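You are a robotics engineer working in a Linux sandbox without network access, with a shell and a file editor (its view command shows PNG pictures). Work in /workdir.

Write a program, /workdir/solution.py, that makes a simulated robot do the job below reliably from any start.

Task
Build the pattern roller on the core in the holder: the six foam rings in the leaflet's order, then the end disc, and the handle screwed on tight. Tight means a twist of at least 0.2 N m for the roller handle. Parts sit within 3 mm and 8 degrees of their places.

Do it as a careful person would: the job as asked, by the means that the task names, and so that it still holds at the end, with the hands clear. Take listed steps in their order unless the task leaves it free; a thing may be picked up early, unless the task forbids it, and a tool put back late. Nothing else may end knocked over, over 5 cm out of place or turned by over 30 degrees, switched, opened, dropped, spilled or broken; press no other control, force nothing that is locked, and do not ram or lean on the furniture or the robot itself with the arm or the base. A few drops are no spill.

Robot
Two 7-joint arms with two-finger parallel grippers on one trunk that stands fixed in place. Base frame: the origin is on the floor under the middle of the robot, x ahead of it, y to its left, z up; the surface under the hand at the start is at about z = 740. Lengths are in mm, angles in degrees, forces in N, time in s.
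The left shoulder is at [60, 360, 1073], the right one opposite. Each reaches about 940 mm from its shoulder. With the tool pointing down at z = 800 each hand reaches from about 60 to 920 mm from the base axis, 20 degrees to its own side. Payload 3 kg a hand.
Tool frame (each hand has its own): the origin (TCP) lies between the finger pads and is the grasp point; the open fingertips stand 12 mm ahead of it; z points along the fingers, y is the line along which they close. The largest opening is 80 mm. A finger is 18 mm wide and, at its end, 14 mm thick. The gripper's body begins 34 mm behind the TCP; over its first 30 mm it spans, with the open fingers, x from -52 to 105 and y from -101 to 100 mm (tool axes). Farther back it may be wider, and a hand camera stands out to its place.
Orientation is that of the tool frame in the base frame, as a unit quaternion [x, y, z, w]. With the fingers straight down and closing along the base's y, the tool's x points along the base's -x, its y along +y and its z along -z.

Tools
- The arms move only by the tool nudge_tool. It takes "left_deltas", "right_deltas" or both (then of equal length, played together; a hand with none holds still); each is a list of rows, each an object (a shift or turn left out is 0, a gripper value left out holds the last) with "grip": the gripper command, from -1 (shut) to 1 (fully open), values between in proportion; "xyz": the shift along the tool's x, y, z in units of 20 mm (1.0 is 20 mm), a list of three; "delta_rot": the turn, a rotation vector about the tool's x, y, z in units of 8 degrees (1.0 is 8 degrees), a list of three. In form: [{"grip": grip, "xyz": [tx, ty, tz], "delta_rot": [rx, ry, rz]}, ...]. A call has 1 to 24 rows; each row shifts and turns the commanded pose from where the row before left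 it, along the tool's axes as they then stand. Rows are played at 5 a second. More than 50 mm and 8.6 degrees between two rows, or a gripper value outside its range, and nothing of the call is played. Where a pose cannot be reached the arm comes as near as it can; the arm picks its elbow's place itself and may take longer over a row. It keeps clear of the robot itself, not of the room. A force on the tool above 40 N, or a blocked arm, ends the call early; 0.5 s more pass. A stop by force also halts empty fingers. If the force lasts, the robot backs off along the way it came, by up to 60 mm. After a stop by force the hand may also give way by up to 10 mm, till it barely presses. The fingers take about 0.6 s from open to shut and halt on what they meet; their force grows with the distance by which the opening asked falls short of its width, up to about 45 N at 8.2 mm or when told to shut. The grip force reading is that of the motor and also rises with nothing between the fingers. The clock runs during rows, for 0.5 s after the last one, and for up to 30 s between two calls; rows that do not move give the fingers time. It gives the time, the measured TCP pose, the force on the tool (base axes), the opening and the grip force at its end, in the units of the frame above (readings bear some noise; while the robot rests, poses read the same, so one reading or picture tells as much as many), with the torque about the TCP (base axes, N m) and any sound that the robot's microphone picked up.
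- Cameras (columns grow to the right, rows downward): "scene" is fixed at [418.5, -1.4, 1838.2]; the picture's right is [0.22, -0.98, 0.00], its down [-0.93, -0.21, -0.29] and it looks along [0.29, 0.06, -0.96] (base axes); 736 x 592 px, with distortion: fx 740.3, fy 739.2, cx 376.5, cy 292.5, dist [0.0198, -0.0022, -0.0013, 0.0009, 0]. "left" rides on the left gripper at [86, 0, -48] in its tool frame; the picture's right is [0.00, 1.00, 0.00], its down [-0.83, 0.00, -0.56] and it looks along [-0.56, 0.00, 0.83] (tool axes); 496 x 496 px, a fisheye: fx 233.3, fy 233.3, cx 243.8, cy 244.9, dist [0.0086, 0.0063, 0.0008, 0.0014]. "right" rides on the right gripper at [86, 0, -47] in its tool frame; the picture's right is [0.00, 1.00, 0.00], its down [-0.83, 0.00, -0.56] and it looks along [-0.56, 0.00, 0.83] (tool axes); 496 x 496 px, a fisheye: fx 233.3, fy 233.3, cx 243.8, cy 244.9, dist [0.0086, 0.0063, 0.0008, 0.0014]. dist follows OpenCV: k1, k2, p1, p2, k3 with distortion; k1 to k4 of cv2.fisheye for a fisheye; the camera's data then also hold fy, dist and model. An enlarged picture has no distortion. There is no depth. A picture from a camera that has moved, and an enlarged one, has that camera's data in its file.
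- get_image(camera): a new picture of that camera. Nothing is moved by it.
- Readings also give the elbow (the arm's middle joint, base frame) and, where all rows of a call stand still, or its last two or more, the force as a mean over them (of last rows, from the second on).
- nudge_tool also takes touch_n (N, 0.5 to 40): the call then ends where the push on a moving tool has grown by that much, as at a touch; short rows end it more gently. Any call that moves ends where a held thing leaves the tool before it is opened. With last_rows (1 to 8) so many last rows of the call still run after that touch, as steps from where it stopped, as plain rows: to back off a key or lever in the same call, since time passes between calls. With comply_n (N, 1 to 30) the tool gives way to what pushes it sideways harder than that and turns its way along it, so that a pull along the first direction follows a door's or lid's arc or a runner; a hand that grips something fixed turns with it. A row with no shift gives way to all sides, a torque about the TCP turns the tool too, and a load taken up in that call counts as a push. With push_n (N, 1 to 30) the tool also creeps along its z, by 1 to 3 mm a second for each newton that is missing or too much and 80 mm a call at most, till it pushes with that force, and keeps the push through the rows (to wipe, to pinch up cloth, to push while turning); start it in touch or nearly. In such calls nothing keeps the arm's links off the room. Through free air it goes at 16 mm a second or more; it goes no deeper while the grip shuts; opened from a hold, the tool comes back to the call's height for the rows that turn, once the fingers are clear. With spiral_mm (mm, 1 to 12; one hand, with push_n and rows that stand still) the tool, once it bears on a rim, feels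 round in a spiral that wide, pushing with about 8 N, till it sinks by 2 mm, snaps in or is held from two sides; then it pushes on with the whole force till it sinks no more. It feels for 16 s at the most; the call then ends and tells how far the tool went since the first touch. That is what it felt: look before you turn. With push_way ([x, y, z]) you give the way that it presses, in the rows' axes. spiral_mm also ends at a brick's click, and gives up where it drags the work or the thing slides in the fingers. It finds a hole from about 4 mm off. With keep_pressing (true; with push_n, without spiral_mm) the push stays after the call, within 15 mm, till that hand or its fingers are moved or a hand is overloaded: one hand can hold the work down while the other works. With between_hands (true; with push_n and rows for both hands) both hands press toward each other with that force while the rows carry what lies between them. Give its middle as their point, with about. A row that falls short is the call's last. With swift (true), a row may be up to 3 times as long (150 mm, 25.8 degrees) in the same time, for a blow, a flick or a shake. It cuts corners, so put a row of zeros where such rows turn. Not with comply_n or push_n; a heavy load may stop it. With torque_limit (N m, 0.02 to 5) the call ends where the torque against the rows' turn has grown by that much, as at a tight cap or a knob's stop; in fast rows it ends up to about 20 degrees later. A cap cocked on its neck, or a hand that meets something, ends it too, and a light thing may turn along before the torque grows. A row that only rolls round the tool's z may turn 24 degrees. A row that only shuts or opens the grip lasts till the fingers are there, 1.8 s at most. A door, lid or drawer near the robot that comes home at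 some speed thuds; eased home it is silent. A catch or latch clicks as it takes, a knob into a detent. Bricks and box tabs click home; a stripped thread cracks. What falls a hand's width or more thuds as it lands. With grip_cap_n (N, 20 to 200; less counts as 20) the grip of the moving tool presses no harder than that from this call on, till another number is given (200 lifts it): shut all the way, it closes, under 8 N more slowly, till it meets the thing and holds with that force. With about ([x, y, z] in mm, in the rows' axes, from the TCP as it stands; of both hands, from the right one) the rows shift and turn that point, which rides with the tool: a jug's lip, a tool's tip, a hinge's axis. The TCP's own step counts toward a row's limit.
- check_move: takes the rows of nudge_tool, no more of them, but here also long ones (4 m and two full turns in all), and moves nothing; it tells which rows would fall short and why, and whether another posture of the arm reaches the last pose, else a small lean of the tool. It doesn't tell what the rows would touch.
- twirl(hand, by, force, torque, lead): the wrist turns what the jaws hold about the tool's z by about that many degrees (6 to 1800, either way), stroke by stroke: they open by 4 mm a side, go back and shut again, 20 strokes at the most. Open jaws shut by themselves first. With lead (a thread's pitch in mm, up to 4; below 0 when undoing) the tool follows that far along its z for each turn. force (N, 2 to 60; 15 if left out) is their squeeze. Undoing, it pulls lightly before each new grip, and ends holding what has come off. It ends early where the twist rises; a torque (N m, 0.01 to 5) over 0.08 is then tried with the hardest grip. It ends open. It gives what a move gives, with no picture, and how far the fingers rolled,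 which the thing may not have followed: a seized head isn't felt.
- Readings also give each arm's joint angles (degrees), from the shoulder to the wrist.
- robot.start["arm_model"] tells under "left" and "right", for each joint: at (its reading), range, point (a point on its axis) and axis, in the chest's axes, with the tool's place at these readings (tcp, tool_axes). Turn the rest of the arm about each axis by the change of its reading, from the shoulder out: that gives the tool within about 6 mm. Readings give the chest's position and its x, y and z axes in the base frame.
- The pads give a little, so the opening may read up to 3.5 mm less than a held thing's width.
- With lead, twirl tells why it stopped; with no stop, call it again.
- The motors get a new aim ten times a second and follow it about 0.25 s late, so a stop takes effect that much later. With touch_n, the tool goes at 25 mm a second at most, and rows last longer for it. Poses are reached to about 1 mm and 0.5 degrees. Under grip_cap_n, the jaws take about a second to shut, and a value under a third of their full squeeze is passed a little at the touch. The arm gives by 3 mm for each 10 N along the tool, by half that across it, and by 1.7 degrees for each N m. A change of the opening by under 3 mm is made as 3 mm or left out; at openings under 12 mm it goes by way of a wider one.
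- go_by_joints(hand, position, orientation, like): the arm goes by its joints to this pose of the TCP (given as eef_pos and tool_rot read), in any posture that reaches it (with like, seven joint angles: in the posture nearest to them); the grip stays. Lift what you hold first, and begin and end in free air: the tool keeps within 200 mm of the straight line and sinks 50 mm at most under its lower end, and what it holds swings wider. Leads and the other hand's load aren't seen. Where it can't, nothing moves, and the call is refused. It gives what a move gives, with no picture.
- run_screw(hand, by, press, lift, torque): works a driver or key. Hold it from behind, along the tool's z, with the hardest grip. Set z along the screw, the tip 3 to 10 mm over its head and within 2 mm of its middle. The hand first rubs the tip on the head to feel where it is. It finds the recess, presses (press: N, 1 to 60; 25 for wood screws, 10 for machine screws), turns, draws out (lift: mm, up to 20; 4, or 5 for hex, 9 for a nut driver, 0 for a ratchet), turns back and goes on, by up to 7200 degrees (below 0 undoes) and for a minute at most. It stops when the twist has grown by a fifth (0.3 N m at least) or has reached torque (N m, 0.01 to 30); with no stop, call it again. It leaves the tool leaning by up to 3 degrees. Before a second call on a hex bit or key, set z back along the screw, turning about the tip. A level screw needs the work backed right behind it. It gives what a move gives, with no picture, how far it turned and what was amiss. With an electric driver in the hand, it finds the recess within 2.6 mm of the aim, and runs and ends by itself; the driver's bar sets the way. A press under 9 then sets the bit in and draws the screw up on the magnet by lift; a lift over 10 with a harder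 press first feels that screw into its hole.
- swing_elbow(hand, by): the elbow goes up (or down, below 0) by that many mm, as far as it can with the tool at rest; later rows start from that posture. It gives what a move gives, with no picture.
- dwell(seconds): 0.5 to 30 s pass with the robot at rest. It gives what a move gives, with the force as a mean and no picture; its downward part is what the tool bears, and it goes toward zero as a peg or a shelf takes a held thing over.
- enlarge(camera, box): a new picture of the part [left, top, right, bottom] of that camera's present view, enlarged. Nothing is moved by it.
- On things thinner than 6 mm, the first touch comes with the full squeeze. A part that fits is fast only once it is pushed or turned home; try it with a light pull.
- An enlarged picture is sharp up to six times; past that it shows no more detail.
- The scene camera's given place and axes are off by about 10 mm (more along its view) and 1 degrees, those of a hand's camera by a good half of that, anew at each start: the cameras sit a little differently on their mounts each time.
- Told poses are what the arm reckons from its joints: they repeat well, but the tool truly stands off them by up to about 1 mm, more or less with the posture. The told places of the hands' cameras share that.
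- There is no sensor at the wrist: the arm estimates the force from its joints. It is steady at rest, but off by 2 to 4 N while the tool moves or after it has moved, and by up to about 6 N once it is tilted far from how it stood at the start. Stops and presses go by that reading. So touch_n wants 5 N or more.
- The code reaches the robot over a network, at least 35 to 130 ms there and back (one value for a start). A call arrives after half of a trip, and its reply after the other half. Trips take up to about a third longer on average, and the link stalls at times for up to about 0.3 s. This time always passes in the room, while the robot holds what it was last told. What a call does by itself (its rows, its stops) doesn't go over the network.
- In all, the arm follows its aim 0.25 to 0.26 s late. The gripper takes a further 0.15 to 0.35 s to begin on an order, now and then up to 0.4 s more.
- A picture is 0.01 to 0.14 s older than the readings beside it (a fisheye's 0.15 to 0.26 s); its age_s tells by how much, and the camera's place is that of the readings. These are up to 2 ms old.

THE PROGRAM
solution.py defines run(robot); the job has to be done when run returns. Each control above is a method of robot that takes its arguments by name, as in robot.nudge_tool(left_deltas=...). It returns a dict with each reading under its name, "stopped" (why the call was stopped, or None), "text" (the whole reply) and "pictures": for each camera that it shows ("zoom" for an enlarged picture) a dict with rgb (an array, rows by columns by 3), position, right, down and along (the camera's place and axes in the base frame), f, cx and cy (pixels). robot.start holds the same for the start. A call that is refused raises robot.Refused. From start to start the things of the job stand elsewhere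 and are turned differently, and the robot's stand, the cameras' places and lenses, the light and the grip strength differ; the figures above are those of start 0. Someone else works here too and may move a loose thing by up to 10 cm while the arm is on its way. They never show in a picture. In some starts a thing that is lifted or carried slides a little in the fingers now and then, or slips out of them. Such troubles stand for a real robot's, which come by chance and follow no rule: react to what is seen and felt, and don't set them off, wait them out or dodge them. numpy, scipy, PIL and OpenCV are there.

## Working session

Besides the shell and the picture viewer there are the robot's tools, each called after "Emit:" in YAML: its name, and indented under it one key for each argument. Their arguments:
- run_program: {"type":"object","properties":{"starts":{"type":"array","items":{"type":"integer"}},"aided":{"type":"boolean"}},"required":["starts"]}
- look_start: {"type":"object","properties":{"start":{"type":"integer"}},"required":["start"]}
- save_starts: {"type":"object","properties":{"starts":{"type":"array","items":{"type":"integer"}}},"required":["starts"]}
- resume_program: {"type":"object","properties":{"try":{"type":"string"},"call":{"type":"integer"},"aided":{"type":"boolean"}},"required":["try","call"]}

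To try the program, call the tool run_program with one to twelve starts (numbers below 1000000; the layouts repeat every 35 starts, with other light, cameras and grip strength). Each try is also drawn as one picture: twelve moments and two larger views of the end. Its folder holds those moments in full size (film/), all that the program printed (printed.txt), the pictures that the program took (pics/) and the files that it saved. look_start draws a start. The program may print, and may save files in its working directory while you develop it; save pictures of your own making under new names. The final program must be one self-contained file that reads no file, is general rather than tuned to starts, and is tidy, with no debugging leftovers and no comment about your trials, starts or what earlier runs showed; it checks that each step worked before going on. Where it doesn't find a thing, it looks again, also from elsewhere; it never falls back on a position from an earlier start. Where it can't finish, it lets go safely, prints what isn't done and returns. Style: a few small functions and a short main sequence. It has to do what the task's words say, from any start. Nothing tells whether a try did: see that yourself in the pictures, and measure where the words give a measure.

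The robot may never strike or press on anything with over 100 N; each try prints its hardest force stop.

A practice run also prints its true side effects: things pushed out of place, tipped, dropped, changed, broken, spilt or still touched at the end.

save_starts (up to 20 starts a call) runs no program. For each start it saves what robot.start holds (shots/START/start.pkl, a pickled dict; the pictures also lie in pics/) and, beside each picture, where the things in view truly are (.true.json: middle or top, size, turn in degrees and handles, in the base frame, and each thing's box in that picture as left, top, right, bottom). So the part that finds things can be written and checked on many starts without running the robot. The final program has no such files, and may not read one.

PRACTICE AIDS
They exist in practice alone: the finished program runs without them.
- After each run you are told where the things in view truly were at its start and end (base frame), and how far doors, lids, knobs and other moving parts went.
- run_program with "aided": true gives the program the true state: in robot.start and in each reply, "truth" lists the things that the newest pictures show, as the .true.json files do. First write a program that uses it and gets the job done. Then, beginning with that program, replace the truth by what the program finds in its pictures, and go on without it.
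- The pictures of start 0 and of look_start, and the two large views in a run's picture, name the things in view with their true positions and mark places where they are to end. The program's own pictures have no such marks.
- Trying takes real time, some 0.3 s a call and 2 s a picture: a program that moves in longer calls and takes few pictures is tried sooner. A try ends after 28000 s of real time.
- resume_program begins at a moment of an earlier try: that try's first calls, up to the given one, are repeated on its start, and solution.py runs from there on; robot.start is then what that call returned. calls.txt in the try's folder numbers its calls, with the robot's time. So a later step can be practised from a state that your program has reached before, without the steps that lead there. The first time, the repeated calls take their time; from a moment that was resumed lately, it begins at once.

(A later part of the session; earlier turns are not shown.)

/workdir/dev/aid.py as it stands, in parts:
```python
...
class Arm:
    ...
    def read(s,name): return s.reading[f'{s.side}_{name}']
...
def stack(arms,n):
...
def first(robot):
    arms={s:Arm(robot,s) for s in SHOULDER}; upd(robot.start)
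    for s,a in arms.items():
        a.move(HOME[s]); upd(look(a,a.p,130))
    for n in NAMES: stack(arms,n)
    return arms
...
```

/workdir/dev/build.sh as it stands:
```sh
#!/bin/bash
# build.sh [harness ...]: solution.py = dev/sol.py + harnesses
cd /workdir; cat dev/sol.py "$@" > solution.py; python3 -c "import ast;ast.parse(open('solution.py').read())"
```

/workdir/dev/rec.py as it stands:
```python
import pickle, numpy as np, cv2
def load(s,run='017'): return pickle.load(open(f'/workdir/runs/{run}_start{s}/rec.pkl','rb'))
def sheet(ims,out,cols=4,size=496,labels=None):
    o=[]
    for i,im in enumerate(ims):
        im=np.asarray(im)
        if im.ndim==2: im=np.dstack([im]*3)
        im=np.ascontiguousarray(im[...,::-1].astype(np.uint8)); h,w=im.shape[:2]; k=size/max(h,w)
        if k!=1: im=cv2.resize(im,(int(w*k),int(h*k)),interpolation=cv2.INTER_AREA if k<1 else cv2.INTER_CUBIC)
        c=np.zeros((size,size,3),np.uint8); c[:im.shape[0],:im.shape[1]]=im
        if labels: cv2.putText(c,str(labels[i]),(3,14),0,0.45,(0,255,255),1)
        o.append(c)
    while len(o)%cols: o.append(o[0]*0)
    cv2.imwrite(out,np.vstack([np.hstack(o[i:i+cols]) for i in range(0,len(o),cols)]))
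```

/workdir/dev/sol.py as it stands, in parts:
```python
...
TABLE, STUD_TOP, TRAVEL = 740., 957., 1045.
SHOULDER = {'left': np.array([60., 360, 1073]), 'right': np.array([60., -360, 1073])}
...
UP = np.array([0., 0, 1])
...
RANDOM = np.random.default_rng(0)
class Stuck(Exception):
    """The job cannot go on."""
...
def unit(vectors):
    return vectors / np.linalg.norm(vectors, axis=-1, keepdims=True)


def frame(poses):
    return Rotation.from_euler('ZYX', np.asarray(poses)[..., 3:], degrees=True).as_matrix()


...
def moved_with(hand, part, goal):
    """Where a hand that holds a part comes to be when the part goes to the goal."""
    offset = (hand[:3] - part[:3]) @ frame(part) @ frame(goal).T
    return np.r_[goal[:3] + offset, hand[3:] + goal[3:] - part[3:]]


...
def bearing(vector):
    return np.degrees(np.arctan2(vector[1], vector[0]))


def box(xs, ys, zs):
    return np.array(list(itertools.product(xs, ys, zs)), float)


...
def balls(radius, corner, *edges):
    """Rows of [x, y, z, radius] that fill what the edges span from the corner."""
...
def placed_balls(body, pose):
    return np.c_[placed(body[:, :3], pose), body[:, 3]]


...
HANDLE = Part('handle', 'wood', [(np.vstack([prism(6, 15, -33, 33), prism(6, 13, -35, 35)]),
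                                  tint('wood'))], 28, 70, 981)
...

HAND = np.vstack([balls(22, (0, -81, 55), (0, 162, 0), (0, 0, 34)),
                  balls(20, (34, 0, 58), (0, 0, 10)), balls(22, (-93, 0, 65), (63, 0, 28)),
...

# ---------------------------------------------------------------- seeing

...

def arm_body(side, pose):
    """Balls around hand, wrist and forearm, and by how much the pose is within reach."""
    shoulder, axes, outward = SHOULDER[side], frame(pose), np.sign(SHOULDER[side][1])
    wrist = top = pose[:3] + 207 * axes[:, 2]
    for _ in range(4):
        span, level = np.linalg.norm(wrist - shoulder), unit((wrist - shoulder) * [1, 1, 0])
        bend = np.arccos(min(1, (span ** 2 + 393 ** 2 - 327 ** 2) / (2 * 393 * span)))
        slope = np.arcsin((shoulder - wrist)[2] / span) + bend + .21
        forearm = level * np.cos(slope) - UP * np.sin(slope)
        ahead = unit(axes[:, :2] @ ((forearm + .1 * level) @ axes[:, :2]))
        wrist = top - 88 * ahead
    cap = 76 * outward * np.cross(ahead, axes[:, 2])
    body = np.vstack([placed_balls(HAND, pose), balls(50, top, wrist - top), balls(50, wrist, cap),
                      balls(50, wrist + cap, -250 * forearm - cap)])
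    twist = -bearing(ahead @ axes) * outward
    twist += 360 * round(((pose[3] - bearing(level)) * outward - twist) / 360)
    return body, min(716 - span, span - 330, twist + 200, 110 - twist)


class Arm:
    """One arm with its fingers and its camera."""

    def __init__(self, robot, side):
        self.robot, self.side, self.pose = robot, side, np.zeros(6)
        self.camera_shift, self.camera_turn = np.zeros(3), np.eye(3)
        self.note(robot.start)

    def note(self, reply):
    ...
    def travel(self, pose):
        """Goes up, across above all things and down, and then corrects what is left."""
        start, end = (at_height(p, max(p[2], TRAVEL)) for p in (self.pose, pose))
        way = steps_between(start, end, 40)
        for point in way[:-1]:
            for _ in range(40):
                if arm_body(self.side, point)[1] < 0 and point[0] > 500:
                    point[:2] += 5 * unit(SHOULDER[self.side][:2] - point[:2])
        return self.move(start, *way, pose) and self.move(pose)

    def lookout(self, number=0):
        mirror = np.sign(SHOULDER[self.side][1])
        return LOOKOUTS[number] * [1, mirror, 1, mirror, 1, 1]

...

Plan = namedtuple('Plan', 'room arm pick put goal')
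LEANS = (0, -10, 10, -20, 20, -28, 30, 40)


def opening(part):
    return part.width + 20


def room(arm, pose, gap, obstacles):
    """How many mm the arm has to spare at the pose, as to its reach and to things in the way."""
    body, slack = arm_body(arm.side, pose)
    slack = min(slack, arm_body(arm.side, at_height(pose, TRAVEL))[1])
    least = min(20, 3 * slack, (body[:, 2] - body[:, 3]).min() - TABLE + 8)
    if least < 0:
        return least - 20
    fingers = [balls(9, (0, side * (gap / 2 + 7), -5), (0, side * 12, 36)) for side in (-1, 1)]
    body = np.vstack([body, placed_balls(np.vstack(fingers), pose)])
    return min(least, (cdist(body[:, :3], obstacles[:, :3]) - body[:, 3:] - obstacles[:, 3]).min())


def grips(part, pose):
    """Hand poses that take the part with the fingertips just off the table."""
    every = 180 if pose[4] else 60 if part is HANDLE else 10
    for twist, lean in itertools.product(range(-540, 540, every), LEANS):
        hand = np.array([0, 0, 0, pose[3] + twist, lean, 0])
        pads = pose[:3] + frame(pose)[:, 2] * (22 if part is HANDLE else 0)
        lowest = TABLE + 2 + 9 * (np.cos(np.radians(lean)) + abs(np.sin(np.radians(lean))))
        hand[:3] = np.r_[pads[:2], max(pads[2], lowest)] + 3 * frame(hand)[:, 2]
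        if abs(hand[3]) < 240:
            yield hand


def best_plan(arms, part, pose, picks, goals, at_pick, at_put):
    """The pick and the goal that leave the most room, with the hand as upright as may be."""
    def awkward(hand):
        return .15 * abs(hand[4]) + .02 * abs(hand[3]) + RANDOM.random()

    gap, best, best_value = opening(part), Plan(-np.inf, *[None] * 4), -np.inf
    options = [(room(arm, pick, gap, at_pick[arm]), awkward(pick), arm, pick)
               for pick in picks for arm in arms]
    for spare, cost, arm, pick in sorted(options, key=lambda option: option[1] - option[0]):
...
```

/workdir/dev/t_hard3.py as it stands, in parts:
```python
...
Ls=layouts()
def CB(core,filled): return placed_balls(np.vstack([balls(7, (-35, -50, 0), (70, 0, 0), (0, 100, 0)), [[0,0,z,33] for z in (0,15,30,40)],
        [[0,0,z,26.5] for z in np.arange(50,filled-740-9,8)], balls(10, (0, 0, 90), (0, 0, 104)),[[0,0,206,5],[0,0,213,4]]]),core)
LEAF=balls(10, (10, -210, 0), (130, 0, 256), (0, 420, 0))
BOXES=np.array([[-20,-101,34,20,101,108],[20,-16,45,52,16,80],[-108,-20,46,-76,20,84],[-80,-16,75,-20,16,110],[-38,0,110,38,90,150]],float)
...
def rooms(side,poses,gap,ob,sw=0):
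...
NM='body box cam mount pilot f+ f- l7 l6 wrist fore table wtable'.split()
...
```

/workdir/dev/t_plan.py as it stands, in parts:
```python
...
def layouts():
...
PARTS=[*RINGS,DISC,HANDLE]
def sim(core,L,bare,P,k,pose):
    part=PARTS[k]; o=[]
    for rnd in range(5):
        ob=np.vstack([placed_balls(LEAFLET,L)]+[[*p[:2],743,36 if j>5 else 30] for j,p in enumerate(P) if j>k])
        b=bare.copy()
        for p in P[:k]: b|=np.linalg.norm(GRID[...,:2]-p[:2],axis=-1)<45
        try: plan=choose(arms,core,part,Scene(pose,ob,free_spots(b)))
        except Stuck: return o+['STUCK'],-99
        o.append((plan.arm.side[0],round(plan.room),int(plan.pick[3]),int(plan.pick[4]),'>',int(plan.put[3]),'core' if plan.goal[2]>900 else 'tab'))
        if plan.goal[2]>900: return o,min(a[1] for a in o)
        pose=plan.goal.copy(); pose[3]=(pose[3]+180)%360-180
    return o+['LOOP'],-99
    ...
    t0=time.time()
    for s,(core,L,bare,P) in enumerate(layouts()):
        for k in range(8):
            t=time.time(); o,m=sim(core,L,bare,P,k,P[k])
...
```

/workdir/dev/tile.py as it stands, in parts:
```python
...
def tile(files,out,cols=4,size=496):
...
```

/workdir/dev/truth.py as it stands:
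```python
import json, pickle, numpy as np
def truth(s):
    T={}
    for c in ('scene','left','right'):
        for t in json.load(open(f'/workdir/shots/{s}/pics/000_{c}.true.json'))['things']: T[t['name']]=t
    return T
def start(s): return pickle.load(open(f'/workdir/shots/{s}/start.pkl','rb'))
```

```bash
cd /workdir; cat > dev/t_hard5.py <<'E'
import sys; sys.path.insert(0,'dev')
from t_hard3 import *
CORN=np.vstack([box(*b.reshape(2,3).T) for b in BOXES[:3]])
def cands(part,pose,mode):
    out=[]
    for yaw in range(0,360,6):
        for lean in range(-40,61,5):
          for roll in ((0,) if mode in (2,4) else (-20,-12,-5,5,12,20)):
            h=np.array([0,0,0,yaw,lean,roll],float); A=frame(h)
            low=742.5-(np.vstack([CORN,box((-6,6),(-49,49),(-12,))])@A.T)[:,2].min()
            for sd in (-1,1):
                if mode<4: p=np.r_[pose[:2],740+part.height+2]+8*A[:,2]+44*sd*A[:,1]
                else: p=np.r_[pose[:2],740+part.height/2+2]+5*A[:,2]+80*sd*A[:,1]
                if p[2]>low: out.append(np.r_[p,h[3:]])
    return np.array(out)
for s,k in ((0,5),(12,3),(25,5),(29,5)):
    core,L,bare,P=Ls[s]; part=PARTS[k]
    print('core',core[:2],'part',P[k][:2],'leaf',L[[0,1,3]],[p[:2] for p in P])
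    for filled in (part.seat-part.height/2,828):
        lf=placed_balls(LEAF,L); lf=lf[np.linalg.norm(lf[:,:2]-P[k][:2],axis=1)<260]
        ob=np.vstack([lf]+[[*p[:2],743,33 if j>6 else 27] for j,p in enumerate(P) if j>k]+[CB(core,filled)])
        txt=[]
        for mode,sw in ((2,0),(3,0),(2,.6),(2,-.6),(4,0)):
            C=cands(part,P[k],mode); best=(-99,)
            for side in SHOULDER:
                r,why,span,s6=rooms(side,C,80,ob,sw); i=r.argmax()
                best=max(best,(round(r[i]),side[0],int(C[i,4]),int(C[i,5]),int((C[i,3]-bearing(P[k][:3]-SHOULDER[side])+180)%360-180),NM[why[i]],int(span[i]),round(float(s6[i]),2),str(C[i,:2]-P[k][:2])))
            txt.append(' '.join(map(str,best)))
        print(s,part.name[:6],int(filled),*txt,sep=' | ',flush=True)
E
time python3 dev/t_hard5.py
```

```text
core [710.  50.] part [853.  46.] leaf [910. 306.   0.] [array([ 734., -202.]), array([712., 278.]), array([814., 186.]), array([732., 393.]), array([654., 165.]), array([853.,  46.]), array([ 683., -111.]), array([625.,  51.])]
0 | purple | 918 | 0 l 45 0 105 body 714 0.9 [-43.  10.] | 6 l 50 -5 99 body 715 0.91 [-43.  12.] | 7 l -30 0 3 cam 696 0.46 [10. 43.] | 0 l 45 0 105 body 715 0.96 [-43.  10.] | -6 l -15 0 -104 wrist 713 0.93 [-64.  48.]
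0 | purple | 828 | 9 l 35 0 -170 pilot 679 0.18 [ 5. 44.] | 19 r 30 -5 152 l6 713 0.48 [ -2. -45.] | 19 l 30 0 -170 pilot 693 0.49 [ 5. 44.] | 8 r 35 0 158 l6 710 0.41 [  0. -44.] | 1 l 15 0 -128 wrist 682 0.67 [-41.  69.]
core [710. 100.] part [796.  81.] leaf [918. 398. 356.] [array([ 518., -213.]), array([667., 262.]), array([782., 248.]), array([796.,  81.]), array([570., 257.]), array([ 747., -186.]), array([598.,  91.]), array([680., 182.])]
12 | green  | 882 | 10 r -15 0 -30 body 713 0.74 [ -2. -44.] | 10 r -15 5 -30 body 707 0.67 [ -1. -45.] | 10 r -15 0 -30 body 715 0.81 [ -2. -44.] | 10 r -15 0 -30 body 714 0.77 [ -2. -44.] | 28 r -5 0 -42 f- 713 0.84 [-17. -78.]
12 | green  | 828 | 20 r -15 0 -24 body 714 0.74 [  3. -44.] | 20 r -15 5 -24 body 710 0.68 [  4. -44.] | 14 r -20 0 -24 body 707 0.72 [  2. -44.] | 14 r -20 0 -24 body 704 0.65 [  2. -44.] | 28 r -5 0 -42 f- 713 0.84 [-17. -78.]
core [710. 150.] part [895. 145.] leaf [826. 454. 354.] [array([673., -96.]), array([725., 548.]), array([545., 102.]), array([623., 482.]), array([732., 328.]), array([895., 145.]), array([602., 194.]), array([509., 360.])]
25 | purple | 918 | -2 l 40 0 122 l7 697 0.7 [-43.  -9.] | 1 l 35 12 140 l7 704 0.74 [-39. -16.] | -5 l 45 0 122 l7 690 0.57 [-44.  -8.] | -1 l 30 0 116 fore 710 0.88 [-44.  -5.] | -10 l 15 0 86 fore 709 0.89 [-76.  26.]
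25 | purple | 828 | -2 l 40 0 122 l7 697 0.7 [-43.  -9.] | 1 l 35 12 140 l7 704 0.74 [-39. -16.] | -5 l 45 0 122 l7 690 0.57 [-44.  -8.] | -1 l 30 0 116 fore 710 0.88 [-44.  -5.] | -10 l 15 0 86 fore 709 0.89 [-76.  26.]
core [760.  50.] part [840.  13.] leaf [966. 338.   0.] [array([742., -41.]), array([862., 311.]), array([ 789., -172.]), array([684.,  82.]), array([736., 336.]), array([840.,  13.]), array([530., -80.]), array([837., 211.])]
29 | purple | 918 | 0 r -20 0 -37 l7 708 0.68 [-12. -42.] | 10 r -15 5 -37 body 711 0.7 [-10. -43.] | 1 r 55 0 -151 body 713 0.3 [ 32. -31.] | 0 r -20 0 -37 l7 708 0.7 [-12. -42.] | 22 r -10 0 -43 body 707 0.77 [-26. -76.]
29 | purple | 828 | 13 r -20 0 -31 body 708 0.66 [ -7. -43.] | 20 r -15 5 -31 body 713 0.7 [ -6. -44.] | 13 r -20 0 -31 body 711 0.76 [ -7. -43.] | 13 r -20 0 -31 body 709 0.68 [ -7. -43.] | 27 r -10 0 -37 body 711 0.79 [-17. -78.]
real	0m22.353s
user	0m21.764s
sys	0m0.576s
```

View /workdir/shots/25/pics/000_scene.png

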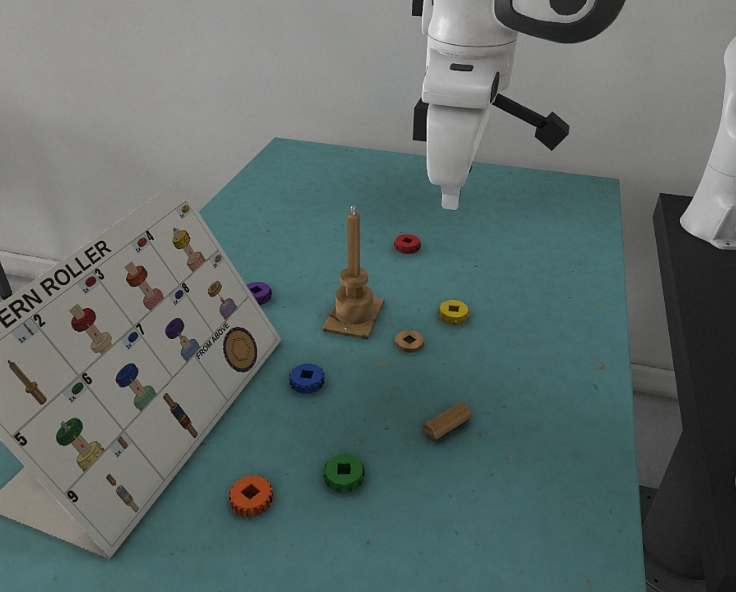

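```bash
cd /workdir
python3 - <<'E'
s=open('dev/sol.py').read()
a=s.index("HAND = np.vstack"); b=s.index("# ---------------------------------------------------------------- seeing")
s=s[:a]+'''# The arm is made of rounded boxes: their middle, their half sizes, and a radius added all round.
HAND = np.array([(0, 0, 71, 12, 93, 29, 8), (36, 0, 62, 12, 12, 14, 4), (-92, 0, 65, 14, 16, 16, 3),
                 (-50, 0, 92, 24, 10, 12, 6), (0, 45, 130, 26, 33, 8, 12), (0, 0, 195, 0, 0, 58, 45)])
WRIST = np.array([(44, 0, 0, 44, 0, 0, 48), (0, -38, 0, 0, 38, 0, 48)])
FOREARM = np.array([(-130, -38, 0, 130, 38, 0, 48)])
LEAFLET = balls(14, (12, -206, 0), (130, 0, 256), (0, 412, 0))


def core_body(core, filled):
    """Holder and core, with parts on it up to the height filled."""
    return placed_balls(np.vstack([
        balls(8, (-33, -48, 0), (66, 0, 0), (0, 96, 0)), balls(33, (0, 0, 5), (0, 0, 35)),
        balls(27, (0, 0, 50), (0, 0, filled - TABLE - 62)), balls(10, (0, 0, 90), (0, 0, 104)),
        balls(5, (0, 0, 205), (0, 0, 8))]), core)


'''+s[b:]
a=s.index("def arm_body"); b=s.index("class Arm:")
s=s[:a]+'''def posture(side, poses):
    """For hand poses, with the elbow up: how far they are within reach (about mm), the wrist's
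    middle, and the axes of wrist and forearm."""
    shoulder, hand, outward = SHOULDER[side], frame(poses), np.sign(SHOULDER[side][1])
    wrist = top = poses[:, :3] + 207 * hand[..., 2]
    for share in (1, .5, .5, .5, .5, .5):
        span, level = np.linalg.norm(wrist - shoulder, axis=1), unit((wrist - shoulder) * [1, 1, 0])
        bend = np.arccos(np.minimum(1, (span ** 2 + 393 ** 2 - 327 ** 2) / (2 * 393 * span)))
        slope = (np.arcsin((shoulder - wrist)[:, 2] / span) + bend + .21)[:, None]
        forearm = level * np.cos(slope) - UP * np.sin(slope)
        hinge = np.cross(hand[..., 2], forearm)
        ahead = np.cross(unit(hinge), hand[..., 2])
        wrist = wrist + share * (top - 88 * ahead - wrist)
    twist = -bearing(np.einsum('ni,nij->jn', ahead, hand)) * outward
    twist += 360 * np.round(((poses[:, 3] - bearing(level.T)) * outward - twist) / 360)
    reach = np.min([717 - span, span - 330, twist + 203, 113 - twist,
                    40 * np.linalg.norm(hinge, axis=1) - 8], axis=0)
    return reach, wrist, *(np.stack([x, unit(hinge), np.cross(x, unit(hinge))], axis=-1)
                           for x in (ahead, forearm))


'''+s[b:]
s=s.replace("if arm_body(self.side, point)[1] < 0 and point[0] > 500:","if posture(self.side, point[None])[0] < 0 and point[0] > 500:")
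a=s.index("Plan = namedtuple")
s=s[:a]+'''Plan = namedtuple('Plan', 'room arm pick put goal')
LEANS = (0, -10, 10, -20, 20, -28, 30, 40, 48)
ENOUGH = 8          # mm of room that a move should have


def opening(part):
    return part.width + 20


def clearance(boxes, origins, axes, obstacles):
    """For each placing of the rounded boxes, their distance from the obstacles and the table."""
    middles, halves, radii = boxes[:, :3], boxes[:, 3:6], boxes[:, 6]
    local = np.float32((obstacles[:, :3] - origins[:, None]) @ axes)
    beside = np.min([(np.linalg.norm(np.maximum(abs(local - middle) - half, 0), axis=-1)
                      - obstacles[:, 3]).min(1) - radius
                     for middle, half, radius in zip(middles, halves, radii)], axis=0)
    lowest = origins[:, 2] + (axes[:, 2] @ middles.T - abs(axes[:, 2]) @ halves.T - radii).min(1)
    return beside, lowest - TABLE


def room(arm, poses, gap, obstacles):
    """How many mm the arm has to spare at each pose, as to its reach and to things in the way."""
    mirror = np.array([1, np.sign(SHOULDER[arm.side][1]), 1])
    reach, wrist, *joint_axes = posture(arm.side, poses)
    from_other_hand = np.linalg.norm(poses[:, :2] - arm.lookout()[:2] * [1, -1], axis=1) - 260
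    rooms = np.min([np.where(reach < 0, -np.inf, ENOUGH + reach), from_other_hand], axis=0).clip(max=22)
    near = rooms > 0
    if near.any():
        obstacles = obstacles[cdist(obstacles[:, :2], poses[near, :2]).min(1) < 330]
        fingers = np.array([(0, side * (gap / 2 + 7), 11, 9, 7, 21, 0) for side in (-1, 1)])
        for boxes, origins, axes in ((np.vstack([HAND, fingers]), poses[:, :3], frame(poses)),
                                     (WRIST, wrist, joint_axes[0]), (FOREARM, wrist, joint_axes[1])):
            beside, above = clearance(boxes, origins[near], axes[near] * mirror, obstacles)
            rooms[near] = np.min([rooms[near], beside, np.where(above < 1, -np.inf, np.inf)], axis=0)
    return np.where(near, rooms, -np.inf)


def hands_at(point, yaws, leans, rolls=(0,)):
    """Hand poses whose pads are at the point, or as much higher as keeps them off the table."""
    hands = np.c_[np.tile(point, (len(yaws) * len(leans) * len(rolls), 1)), box(yaws, leans, rolls)]
    axes = frame(hands)
    hands[:, 2] = np.maximum(hands[:, 2], TABLE + 2 + 9 * (abs(axes[:, 2, 0]) + axes[:, 2, 2]))
    hands[:, :3] += 3 * axes[..., 2]
    return hands[abs(hands[:, 3]) < 240]


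def grips(part, pose, exact=True):
    """Hand poses that take the part: exactly, or well enough to move it elsewhere on the table."""
    twists = np.arange(-540, 540, 180 if pose[4] else 60 if part is HANDLE else 10)
    if pose[4] and not exact:
        twists = np.r_[twists, twists - 25, twists + 25]
    heights = [0] if part is not HANDLE else [22] if exact or not pose[4] else [-22, 0, 22]
    return np.vstack([hands_at(pose[:3] + height * frame(pose)[:, 2], pose[3] + twists, LEANS)
                      for height in heights])


def hooks(part, pose):
    """Hand poses with the tip of one wide open finger just over the part's hole."""
    hands = hands_at(pose[:3] + (part.height / 2 + 5) * UP, range(-240, 240, 6), range(-35, 51, 5), (-5, 0, 5))
    return np.vstack([hands + np.c_[44 * side * frame(hands)[..., 1], 0 * hands[:, 3:]] for side in (-1, 1)])


def awkwardness(hands):
    return .15 * abs(hands[:, 4]) + .02 * abs(hands[:, 3]) + RANDOM.random(len(hands))


def best_plan(arms, pose, picks, gap, at_pick, goals, at_put):
    """The pick and the goal that leave the most room, with the hand as upright as may be."""
    options = [(spare - cost, spare, cost, arm, pick) for arm in arms for spare, cost, pick
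               in zip(room(arm, picks, gap, at_pick), awkwardness(picks), picks)]
    best, best_value = Plan(-np.inf, *[None] * 4), -np.inf
    for value, spare, cost, arm, pick in sorted(options, key=lambda option: -option[0]):
        if value <= best_value + 3 or spare < -15:
            break
        puts = moved_with(pick, pose, goals)
        rooms = np.minimum(spare, room(arm, puts, gap, at_put))
        values = rooms - cost - .01 * abs(puts[:, 3])
        if values[index := values.argmax()] > best_value:
            best, best_value = Plan(rooms[index], arm, pick, puts[index], goals[index]), values[index]
    return best


def choose(arms, core, part, scene):
    """Plans the part's next move: on to the core, the handle upright first. Where that is too tight,
    it is carried into the open, or else drawn toward it."""
    def on_table(height, pitch):
        return np.array([[*spot[:2], TABLE + height, yaw, pitch, 0]
                         for spot in scene.spots for yaw in range(-540, 540, 30)])

    pose, picks, gap = scene.pose, grips(part, scene.pose), opening(part)
    around = np.vstack([scene.obstacles, core_body(core, part.seat - part.height / 2)])
    if pose[4]:
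        picks = picks[(picks[:, 4] <= -20) & (np.cos(np.radians(picks[:, 3] - pose[3])) > 0)]
        plans = [best_plan(arms, pose, picks, gap, around, on_table(35, 0), around)]
    else:
        goals = np.array([[*core[:2], max(part.seat, 925), core[3] + twist, 0, 0]
                          for twist in range(-720, 720, 30 if part is HANDLE else 90)])
        picks = picks[picks[:, 4] == 0] if part is HANDLE else picks
        plans = [best_plan(arms, pose, picks, gap, around, goals, scene.obstacles)]
    if plans[-1].room < ENOUGH:
        plans.append(best_plan(arms, pose, grips(part, pose, exact=False), gap, around,
                               on_table(pose[2] - TABLE, pose[4]), around))
    if plans[-1].room < ENOUGH > plans[0].room and part is not HANDLE:
        picks = hooks(part, pose)
        for arm in arms:
            rooms = room(arm, picks, 80, around)
            index = np.argmax(rooms - awkwardness(picks) / 2)
            plans.append(Plan(rooms[index], arm, picks[index], None, None))
    plan = max(plans, key=lambda plan: min(plan.room, ENOUGH))
    if plan.room < -10:
        raise Stuck(f'the {part.name} cannot be reached')
    return plan
'''
s=s.replace('''    offset = (hand[:3] - part[:3]) @ frame(part) @ frame(goal).T
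    return np.r_[goal[:3] + offset, hand[3:] + goal[3:] - part[3:]]''','''    offset = frame(goal) @ ((hand[:3] - part[:3]) @ frame(part))
    return np.concatenate([goal[..., :3] + offset, hand[3:] + goal[..., 3:] - part[3:]], axis=-1)''')
open('dev/sol.py','w').write(s)
t=open('dev/t_plan.py').read()
t=t.replace('''        o.append((plan.arm.side[0]''','''        if plan.put is None:
            o.append((plan.arm.side[0],round(plan.room),int(plan.pick[3]),int(plan.pick[4]),int(plan.pick[5]),'hook')); pose=pose.copy(); pose[:2]+=28*unit(plan.pick[:2]-pose[:2]); continue
        o.append((plan.arm.side[0]''').replace("36 if j>5 else 30","34 if j>5 else 28").replace("for s,(core,L,bare,P) in enumerate(layouts()):","for s,(core,L,bare,P) in enumerate(layouts()):\n        if sys.argv[1:] and str(s) not in sys.argv[1:]: continue")
open('dev/t_plan.py','w').write(t)
E
time python3 dev/t_plan.py
```

```text
0 | purple ring | core | [710.  50.] | at | [853.  46.  41.] | l 8 72 30 -5 hook | r 8 18 -30 0 hook | r 16 18 -30 -5 hook | r 10 21 -28 > -20 core | 3s
0 | handle | core | [710.  50.] | at | [625.  51.  60.] | r 9 60 -20 > 0 tab | l 21 0 0 > 0 core | 0s
3 | handle | core | [660. 150.] | at | [659. 259.  82.] | l 22 57 10 > 5 tab | r 22 5 10 > 5 tab | r 22 5 10 > 5 tab | l 22 5 10 > 5 tab | l 22 5 10 > 5 tab | LOOP | 0s
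5 | orange ring | core | [660. 100.] | at | [747. 139. 173.] | l 8 53 30 > -30 core | 0s
5 | handle | core | [660. 100.] | at | [830. 178. 111.] | l 10 111 20 > 0 tab | l 9 0 -20 > 0 tab | l 16 0 0 > 0 core | 0s
6 | end disc | core | [710. 150.] | at | [818.  90. -98.] | l 18 -150 40 0 hook | l 10 42 -28 > -40 core | 1s
8 | yellow ring | core | [710.  50.] | at | [827.  78. 101.] | l 14 -12 -25 5 hook | l 18 -12 -20 5 hook | l 10 -19 -20 > -30 core | 2s
8 | handle | core | [710.  50.] | at | [791. 170. 133.] | l 19 -47 0 > 60 tab | l 17 -120 -20 > 0 tab | l 19 0 0 > 0 core | 0s
9 | purple ring | core | [710.   0.] | at | [ 921. -234. -112.] | r 9 8 -28 > 30 core | 0s
10 | handle | core | [660. 100.] | at | [591. 189.  -2.] | l 22 -2 10 > 0 tab | l 9 0 -20 > 0 tab | l 16 0 0 > 0 core | 0s
11 | orange ring | core | [710. -50.] | at | [814. -17. -63.] | l 21 -156 10 5 hook | l 17 24 -5 -5 hook | l 19 -153 10 > -90 core | 3s
12 | green ring | core | [710. 100.] | at | [796.  81. -92.] | r 13 0 -15 5 hook | l 13 -228 -5 -5 hook | r 11 -82 40 > -80 core | 3s
12 | handle | core | [710. 100.] | at | [ 680.  182. -180.] | l 15 -25 0 > 5 tab | l 16 -150 -20 > 0 tab | l 16 0 0 > 0 core | 0s
15 | purple ring | core | [710.  50.] | at | [800.  96.  87.] | l 22 -150 -15 5 hook | l 20 -113 -20 > -110 core | 2s
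15 | handle | core | [710.  50.] | at | [662. 203.  94.] | l 22 69 10 > 5 tab | r 22 5 10 > 5 tab | l 22 5 10 > 5 tab | l 22 5 10 > 5 tab | l 22 5 10 > 5 tab | LOOP | 0s
16 | green ring | core | [ 660. -100.] | at | [727. -51. -92.] | l 22 6 0 0 hook | l 19 8 0 > 10 core | 4s
17 | handle | core | [690.  50.] | at | [ 719. -346. -123.] | r 22 32 0 > 5 tab | r 8 210 -20 > -30 tab | l 22 30 0 > 0 core | 0s
18 | handle | core | [ 690. -150.] | at | [ 699. -259. -117.] | r 21 38 0 > 125 tab | r 11 -30 -20 > 0 tab | r 18 0 0 > 0 core | 0s
19 | handle | core | [660.   0.] | at | [535. 247. -36.] | l 8 -36 -28 > 30 tab | r 20 30 0 > 0 core | 0s
21 | blue ring | core | [660. 150.] | at | [ 739.  131. -117.] | l 8 33 30 > -30 core | 0s
22 | end disc | core | [660. 200.] | at | [ 893.  142. -107.] | l 6 -132 50 -5 hook | l 13 -114 45 0 hook | l 18 66 20 0 hook | l 15 -117 48 > 80 core | 3s
23 | handle | core | [660. -50.] | at | [ 817.  -69. -142.] | r 15 -117 48 > -5 tab | r 22 -5 10 > -5 tab | l 22 -5 10 > -5 tab | r 22 -5 10 > -5 tab | r 22 -5 10 > -5 tab | LOOP | 0s
24 | handle | core | [660. 100.] | at | [670. 252. 142.] | l 21 -38 0 > 0 tab | r 22 180 -20 > 0 tab | l 16 0 0 > 0 core | 0s
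25 | purple ring | core | [710. 150.] | at | [895. 145. -30.] | l -2 108 30 5 hook | l 1 72 25 -5 hook | l 8 72 20 5 hook | l 9 66 25 5 hook | l 8 6 -15 -5 hook | LOOP | 6s
26 | orange ring | core | [710.  50.] | at | [867. -19. -73.] | r 15 6 -30 -5 hook | r 18 0 -25 -5 hook | r 8 17 -20 > 0 core | 1s
28 | handle | core | [660.   0.] | at | [641. 164. 105.] | r 22 -50 0 > 55 tab | l 22 -150 -20 > -30 tab | l 16 30 0 > 0 core | 0s
29 | purple ring | core | [760.  50.] | at | [840.  13.   1.] | r 12 -12 -15 5 hook | r 22 -24 -10 5 hook | r 21 -99 48 > -100 core | 1s
29 | handle | core | [760.  50.] | at | [ 837.  211. -169.] | l 19 -14 0 > 35 tab | l 22 -120 -20 > 0 tab | l 16 0 0 > 0 core | 0s
30 | handle | core | [710. 100.] | at | [675. 247.  69.] | l 22 44 10 > 5 tab | l 22 5 10 > 5 tab | l 22 5 10 > 5 tab | l 22 5 10 > 5 tab | l 22 5 10 > 5 tab | LOOP | 0s
32 | purple ring | core | [710. 100.] | at | [ 799.   29. -136.] | r 8 84 -28 > 40 core | 0s
32 | handle | core | [710. 100.] | at | [552. 106. 154.] | r 8 154 -20 > 0 tab | l 19 0 0 > 0 core | 0s
33 | handle | core | [710. 150.] | at | [634. 400. 134.] | l 22 -21 10 > -5 tab | r 22 150 -20 > 0 tab | l 19 0 0 > 0 core | 0s
34 | handle | core | [660.  50.] | at | [430. 243.   3.] | l 22 3 20 > 0 tab | l 9 0 -20 > 0 tab | l 19 0 0 > 0 core | 0s
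53.403627157211304
real	0m54.236s
user	0m50.900s
sys	0m2.842s
```

```bash
cd /workdir; ls dev runs; cat dev/t_ring.py; grep -n "def run" -A60 runs/017_start0/solution.py | head -90
```

```text
dev:
aid.py
base0.py
build.sh
fk.py
h_probe.py
m1.py
p1.py
rec.py
sol.py
t_core.py
t_hard.py
t_hard2.py
t_hard3.py
t_hard4.py
t_hard5.py
t_pad.py
t_plan.py
t_ring.py
t_survey.py
tile.py
tmp
truth.py
v1.py
v2.py

runs:
002_start1
004_start0
005_start0
006_start1
007_start26
008_start1
009_start1
010_start1
011_start1
012_start1
013_start1
014_start1
015_start1
015_start13
015_start2
016_start1
016_start2
016_start7
017_start0
017_start17
017_start22
017_start29
017_start3
017_start9
018_start22
import sys,time; sys.path.insert(0,'dev')
from rec import *
from v2 import *
PADS=pads(9,5.5,48.5,-4.7,9,12)
def tr(d,name):
    for t in d['truth']:
        if name in t['name']: return t
def calibrated(pic,tool,cal):
    p,R=tool; shift,T=cal; W=R@T.T@R.T
    return dict(pic,position=p+W@(pic['position']-p-R@shift),**{k:W@pic[k] for k in ('right','down','along')})
def cases(rot=.7,PADS=PADS):
  C=[]
  for s in (0,3,9,17,22):
    r=load(s); cal={}
    for d in r[:2]:
        p,R=d['tool']; sc,q,Q=fit(d['pic'],PADS,p,R,(6,6,6,rot,0,rot),wide=6,fine=.5,it=20); cal[d['side']]=((q-p)@R,R.T@Q)
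    for d in r:
        kind,_,name=d['tag'].partition(' ')
        t=tr(d,name or 'core')
        if t is None or kind=='held' and d['pose'][4]<-1 or (s,d['tag'])==(3,'table diamond'): continue
        C.append((s,kind,name,d,calibrated(d['zoom'],d['tool'],cal[d['side']]),t))
  return C
def flat(tint,r,h,hole,sink,body,both,wb=1):
    tint=unit(np.array(tint))
    sh=[(prism(24,r,h/2,*([-h/2] if body==1 else [])),tint),(prism(4,hole/2**.5,h/2-sink),wb*DARK-tint*.5)]
    if body==2: sh.append((prism(24,r,h/2),tint*.5-DARK))
    if both: sh.append((prism(4,both/2**.5,h/2),wb*DARK-tint*.5))
    return sh
def run(C,r=24.3,rd=23.3,hole=17,sink=.7,body=1,both=0,soft=.1,wb=1,kinds=('table','held'),show=0,**k):
    E={k:[] for k in kinds}; ims=[];lab=[]
    for s,kind,name,d,z,t in C:
        if kind not in kinds: continue
        sh=flat(COLOURS['wood'],rd,10,hole,sink,body,both,wb) if 'disc' in name else flat(COLOURS[name],r,18,hole,sink,body,both,wb)
        p0=np.array(t['centre']); R0=turn(t['yaw']); dist=np.linalg.norm(p0-z['position'])
        sc,p,R=fit(z,sh,p0+RANDOM.normal(0,2,3)*[1,1,0],turn(t['yaw']+RANDOM.uniform(-45,45)),(3,3,2 if kind=='held' else 0,0,0,30),wide=3,fine=max(.3,dist/1200),it=20,soft=soft,**k)
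        e=[*((p-p0)@turn(d['pose'][3])),wrap(yaw_of(R)-t['yaw'],90),sc]; E[kind].append(e)
        if show: ims.append((-abs(e[3]),draw(z,sh,p,R),f"{s} {d['tag']} {np.round(e,1)}"))
    print(dict(r=r,rd=rd,hole=hole,sink=sink,body=body,both=both,soft=soft,wb=wb),*[f'\n   {k} mean {np.mean(e,0).round(2)} sd {np.std(e,0).round(2)} maxyaw {np.abs(e).max(0)[3]:.1f} minsc {np.min(e,0)[4]:.2f}' for k,e in E.items()])
    if show: ims.sort(key=lambda a:a[0]); sheet([a[1] for a in ims[:8]],'tmp/a.png',4,496,[a[2] for a in ims[:8]])
if __name__=='__main__':
    run(cases(0)); C=cases()
    run(C); run(C,body=0); run(C,both=19); run(C,both=18.5,sink=1); run(C,hole=16.5); run(C,soft=.3); run(C,both=19,wb=2,show=1)
173:def run(robot):
174-    arms={s:Arm(robot,s) for s in SHOULDER}; upd(robot.start)
175-    for s,a in arms.items(): a.move(HOME[s],HOME[s],HOME[s])
176-    for s,a in arms.items():
177-        upd(look(a,a.p,135,'fingers')); upd(robot.get_image(camera='scene'))
178-    c=np.array(get('core')['centre'])*[1,1,0]
179-    s='left' if c[1]>=0 else 'right'; a=arms[s]
180-    look(a,c+[0,0,850],70,'corefar')
181-    for yaw in (-90,90):
182-        travel(a,np.r_[c[:2],1010,yaw,0]); a.move(a.pose,a.pose); look(a,c+[0,0,900],90,'core')
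183-    travel(a,np.array(HOME[s],float))
184-    for n in NAMES:
185-        t=get(n); h=t['size'][2]; c=np.array(t['centre']); ob=obstacles(n); core=np.array([*get('core')['centre'][:2],927 if h>12 else 941.])
186-        best=(-99,)
187-        for side in arms:
188-            for g in (0,-15,-28,15,28,40):
189-                hold=hold_for(h,g)
190-                for yaw in range(-195,240,15):
191-                    q=hand_pose(c,yaw,g,hold); r=room(side,q,70,ob)
192-                    s=r-abs(g)*.2-abs(yaw)*.02
193-                    if r<0 or s<best[0]: continue
194-                    for y2 in (yaw-t['yaw'])%90+np.arange(-270,271,90):
195-                        q2=hand_pose(core,y2,g,hold); r2=room(side,q2,70,ob[len(CORE):])
196-                        s=min(r,r2)-abs(g)*.2-abs(yaw)*.02-abs(y2-yaw)*.005
197-                        if s>best[0]: best=(s,side,q,q2,r,r2)
198-        builtins.print(n,np.round(best[0]),best[1],best[2][3:],best[3][3:])
199-        _,side,q,q2,_,_=best; a=arms[side]
200-        look(a,c,42,'far '+n)
201-        travel(a,above(q,q[2]+60)); a.jaws(70)
202-        r=look(a,c,70,'table '+n)
203-        q[:2]+=np.array(tr(r,n)['centre'][:2])-c[:2]
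204-        a.move(above(q,q[2]+60)); a.move(q,step=20,touch_n=10); a.jaws(0)
205-        if not travel(a,above(q2,q2[2]+975-core[2])): builtins.print('lost',a.reading['stopped']); break
206-        a.move(a.pose); look(a,a.p,100,'held '+n)
207-        a.move(q2,step=5,touch_n=10); a.jaws(70)
208-        travel(a,np.array(HOME[side],float)); upd(look(a,[*core[:2],880],42,'stack '+n))
209-    pickle.dump(REC,open('rec.pkl','wb'))
```

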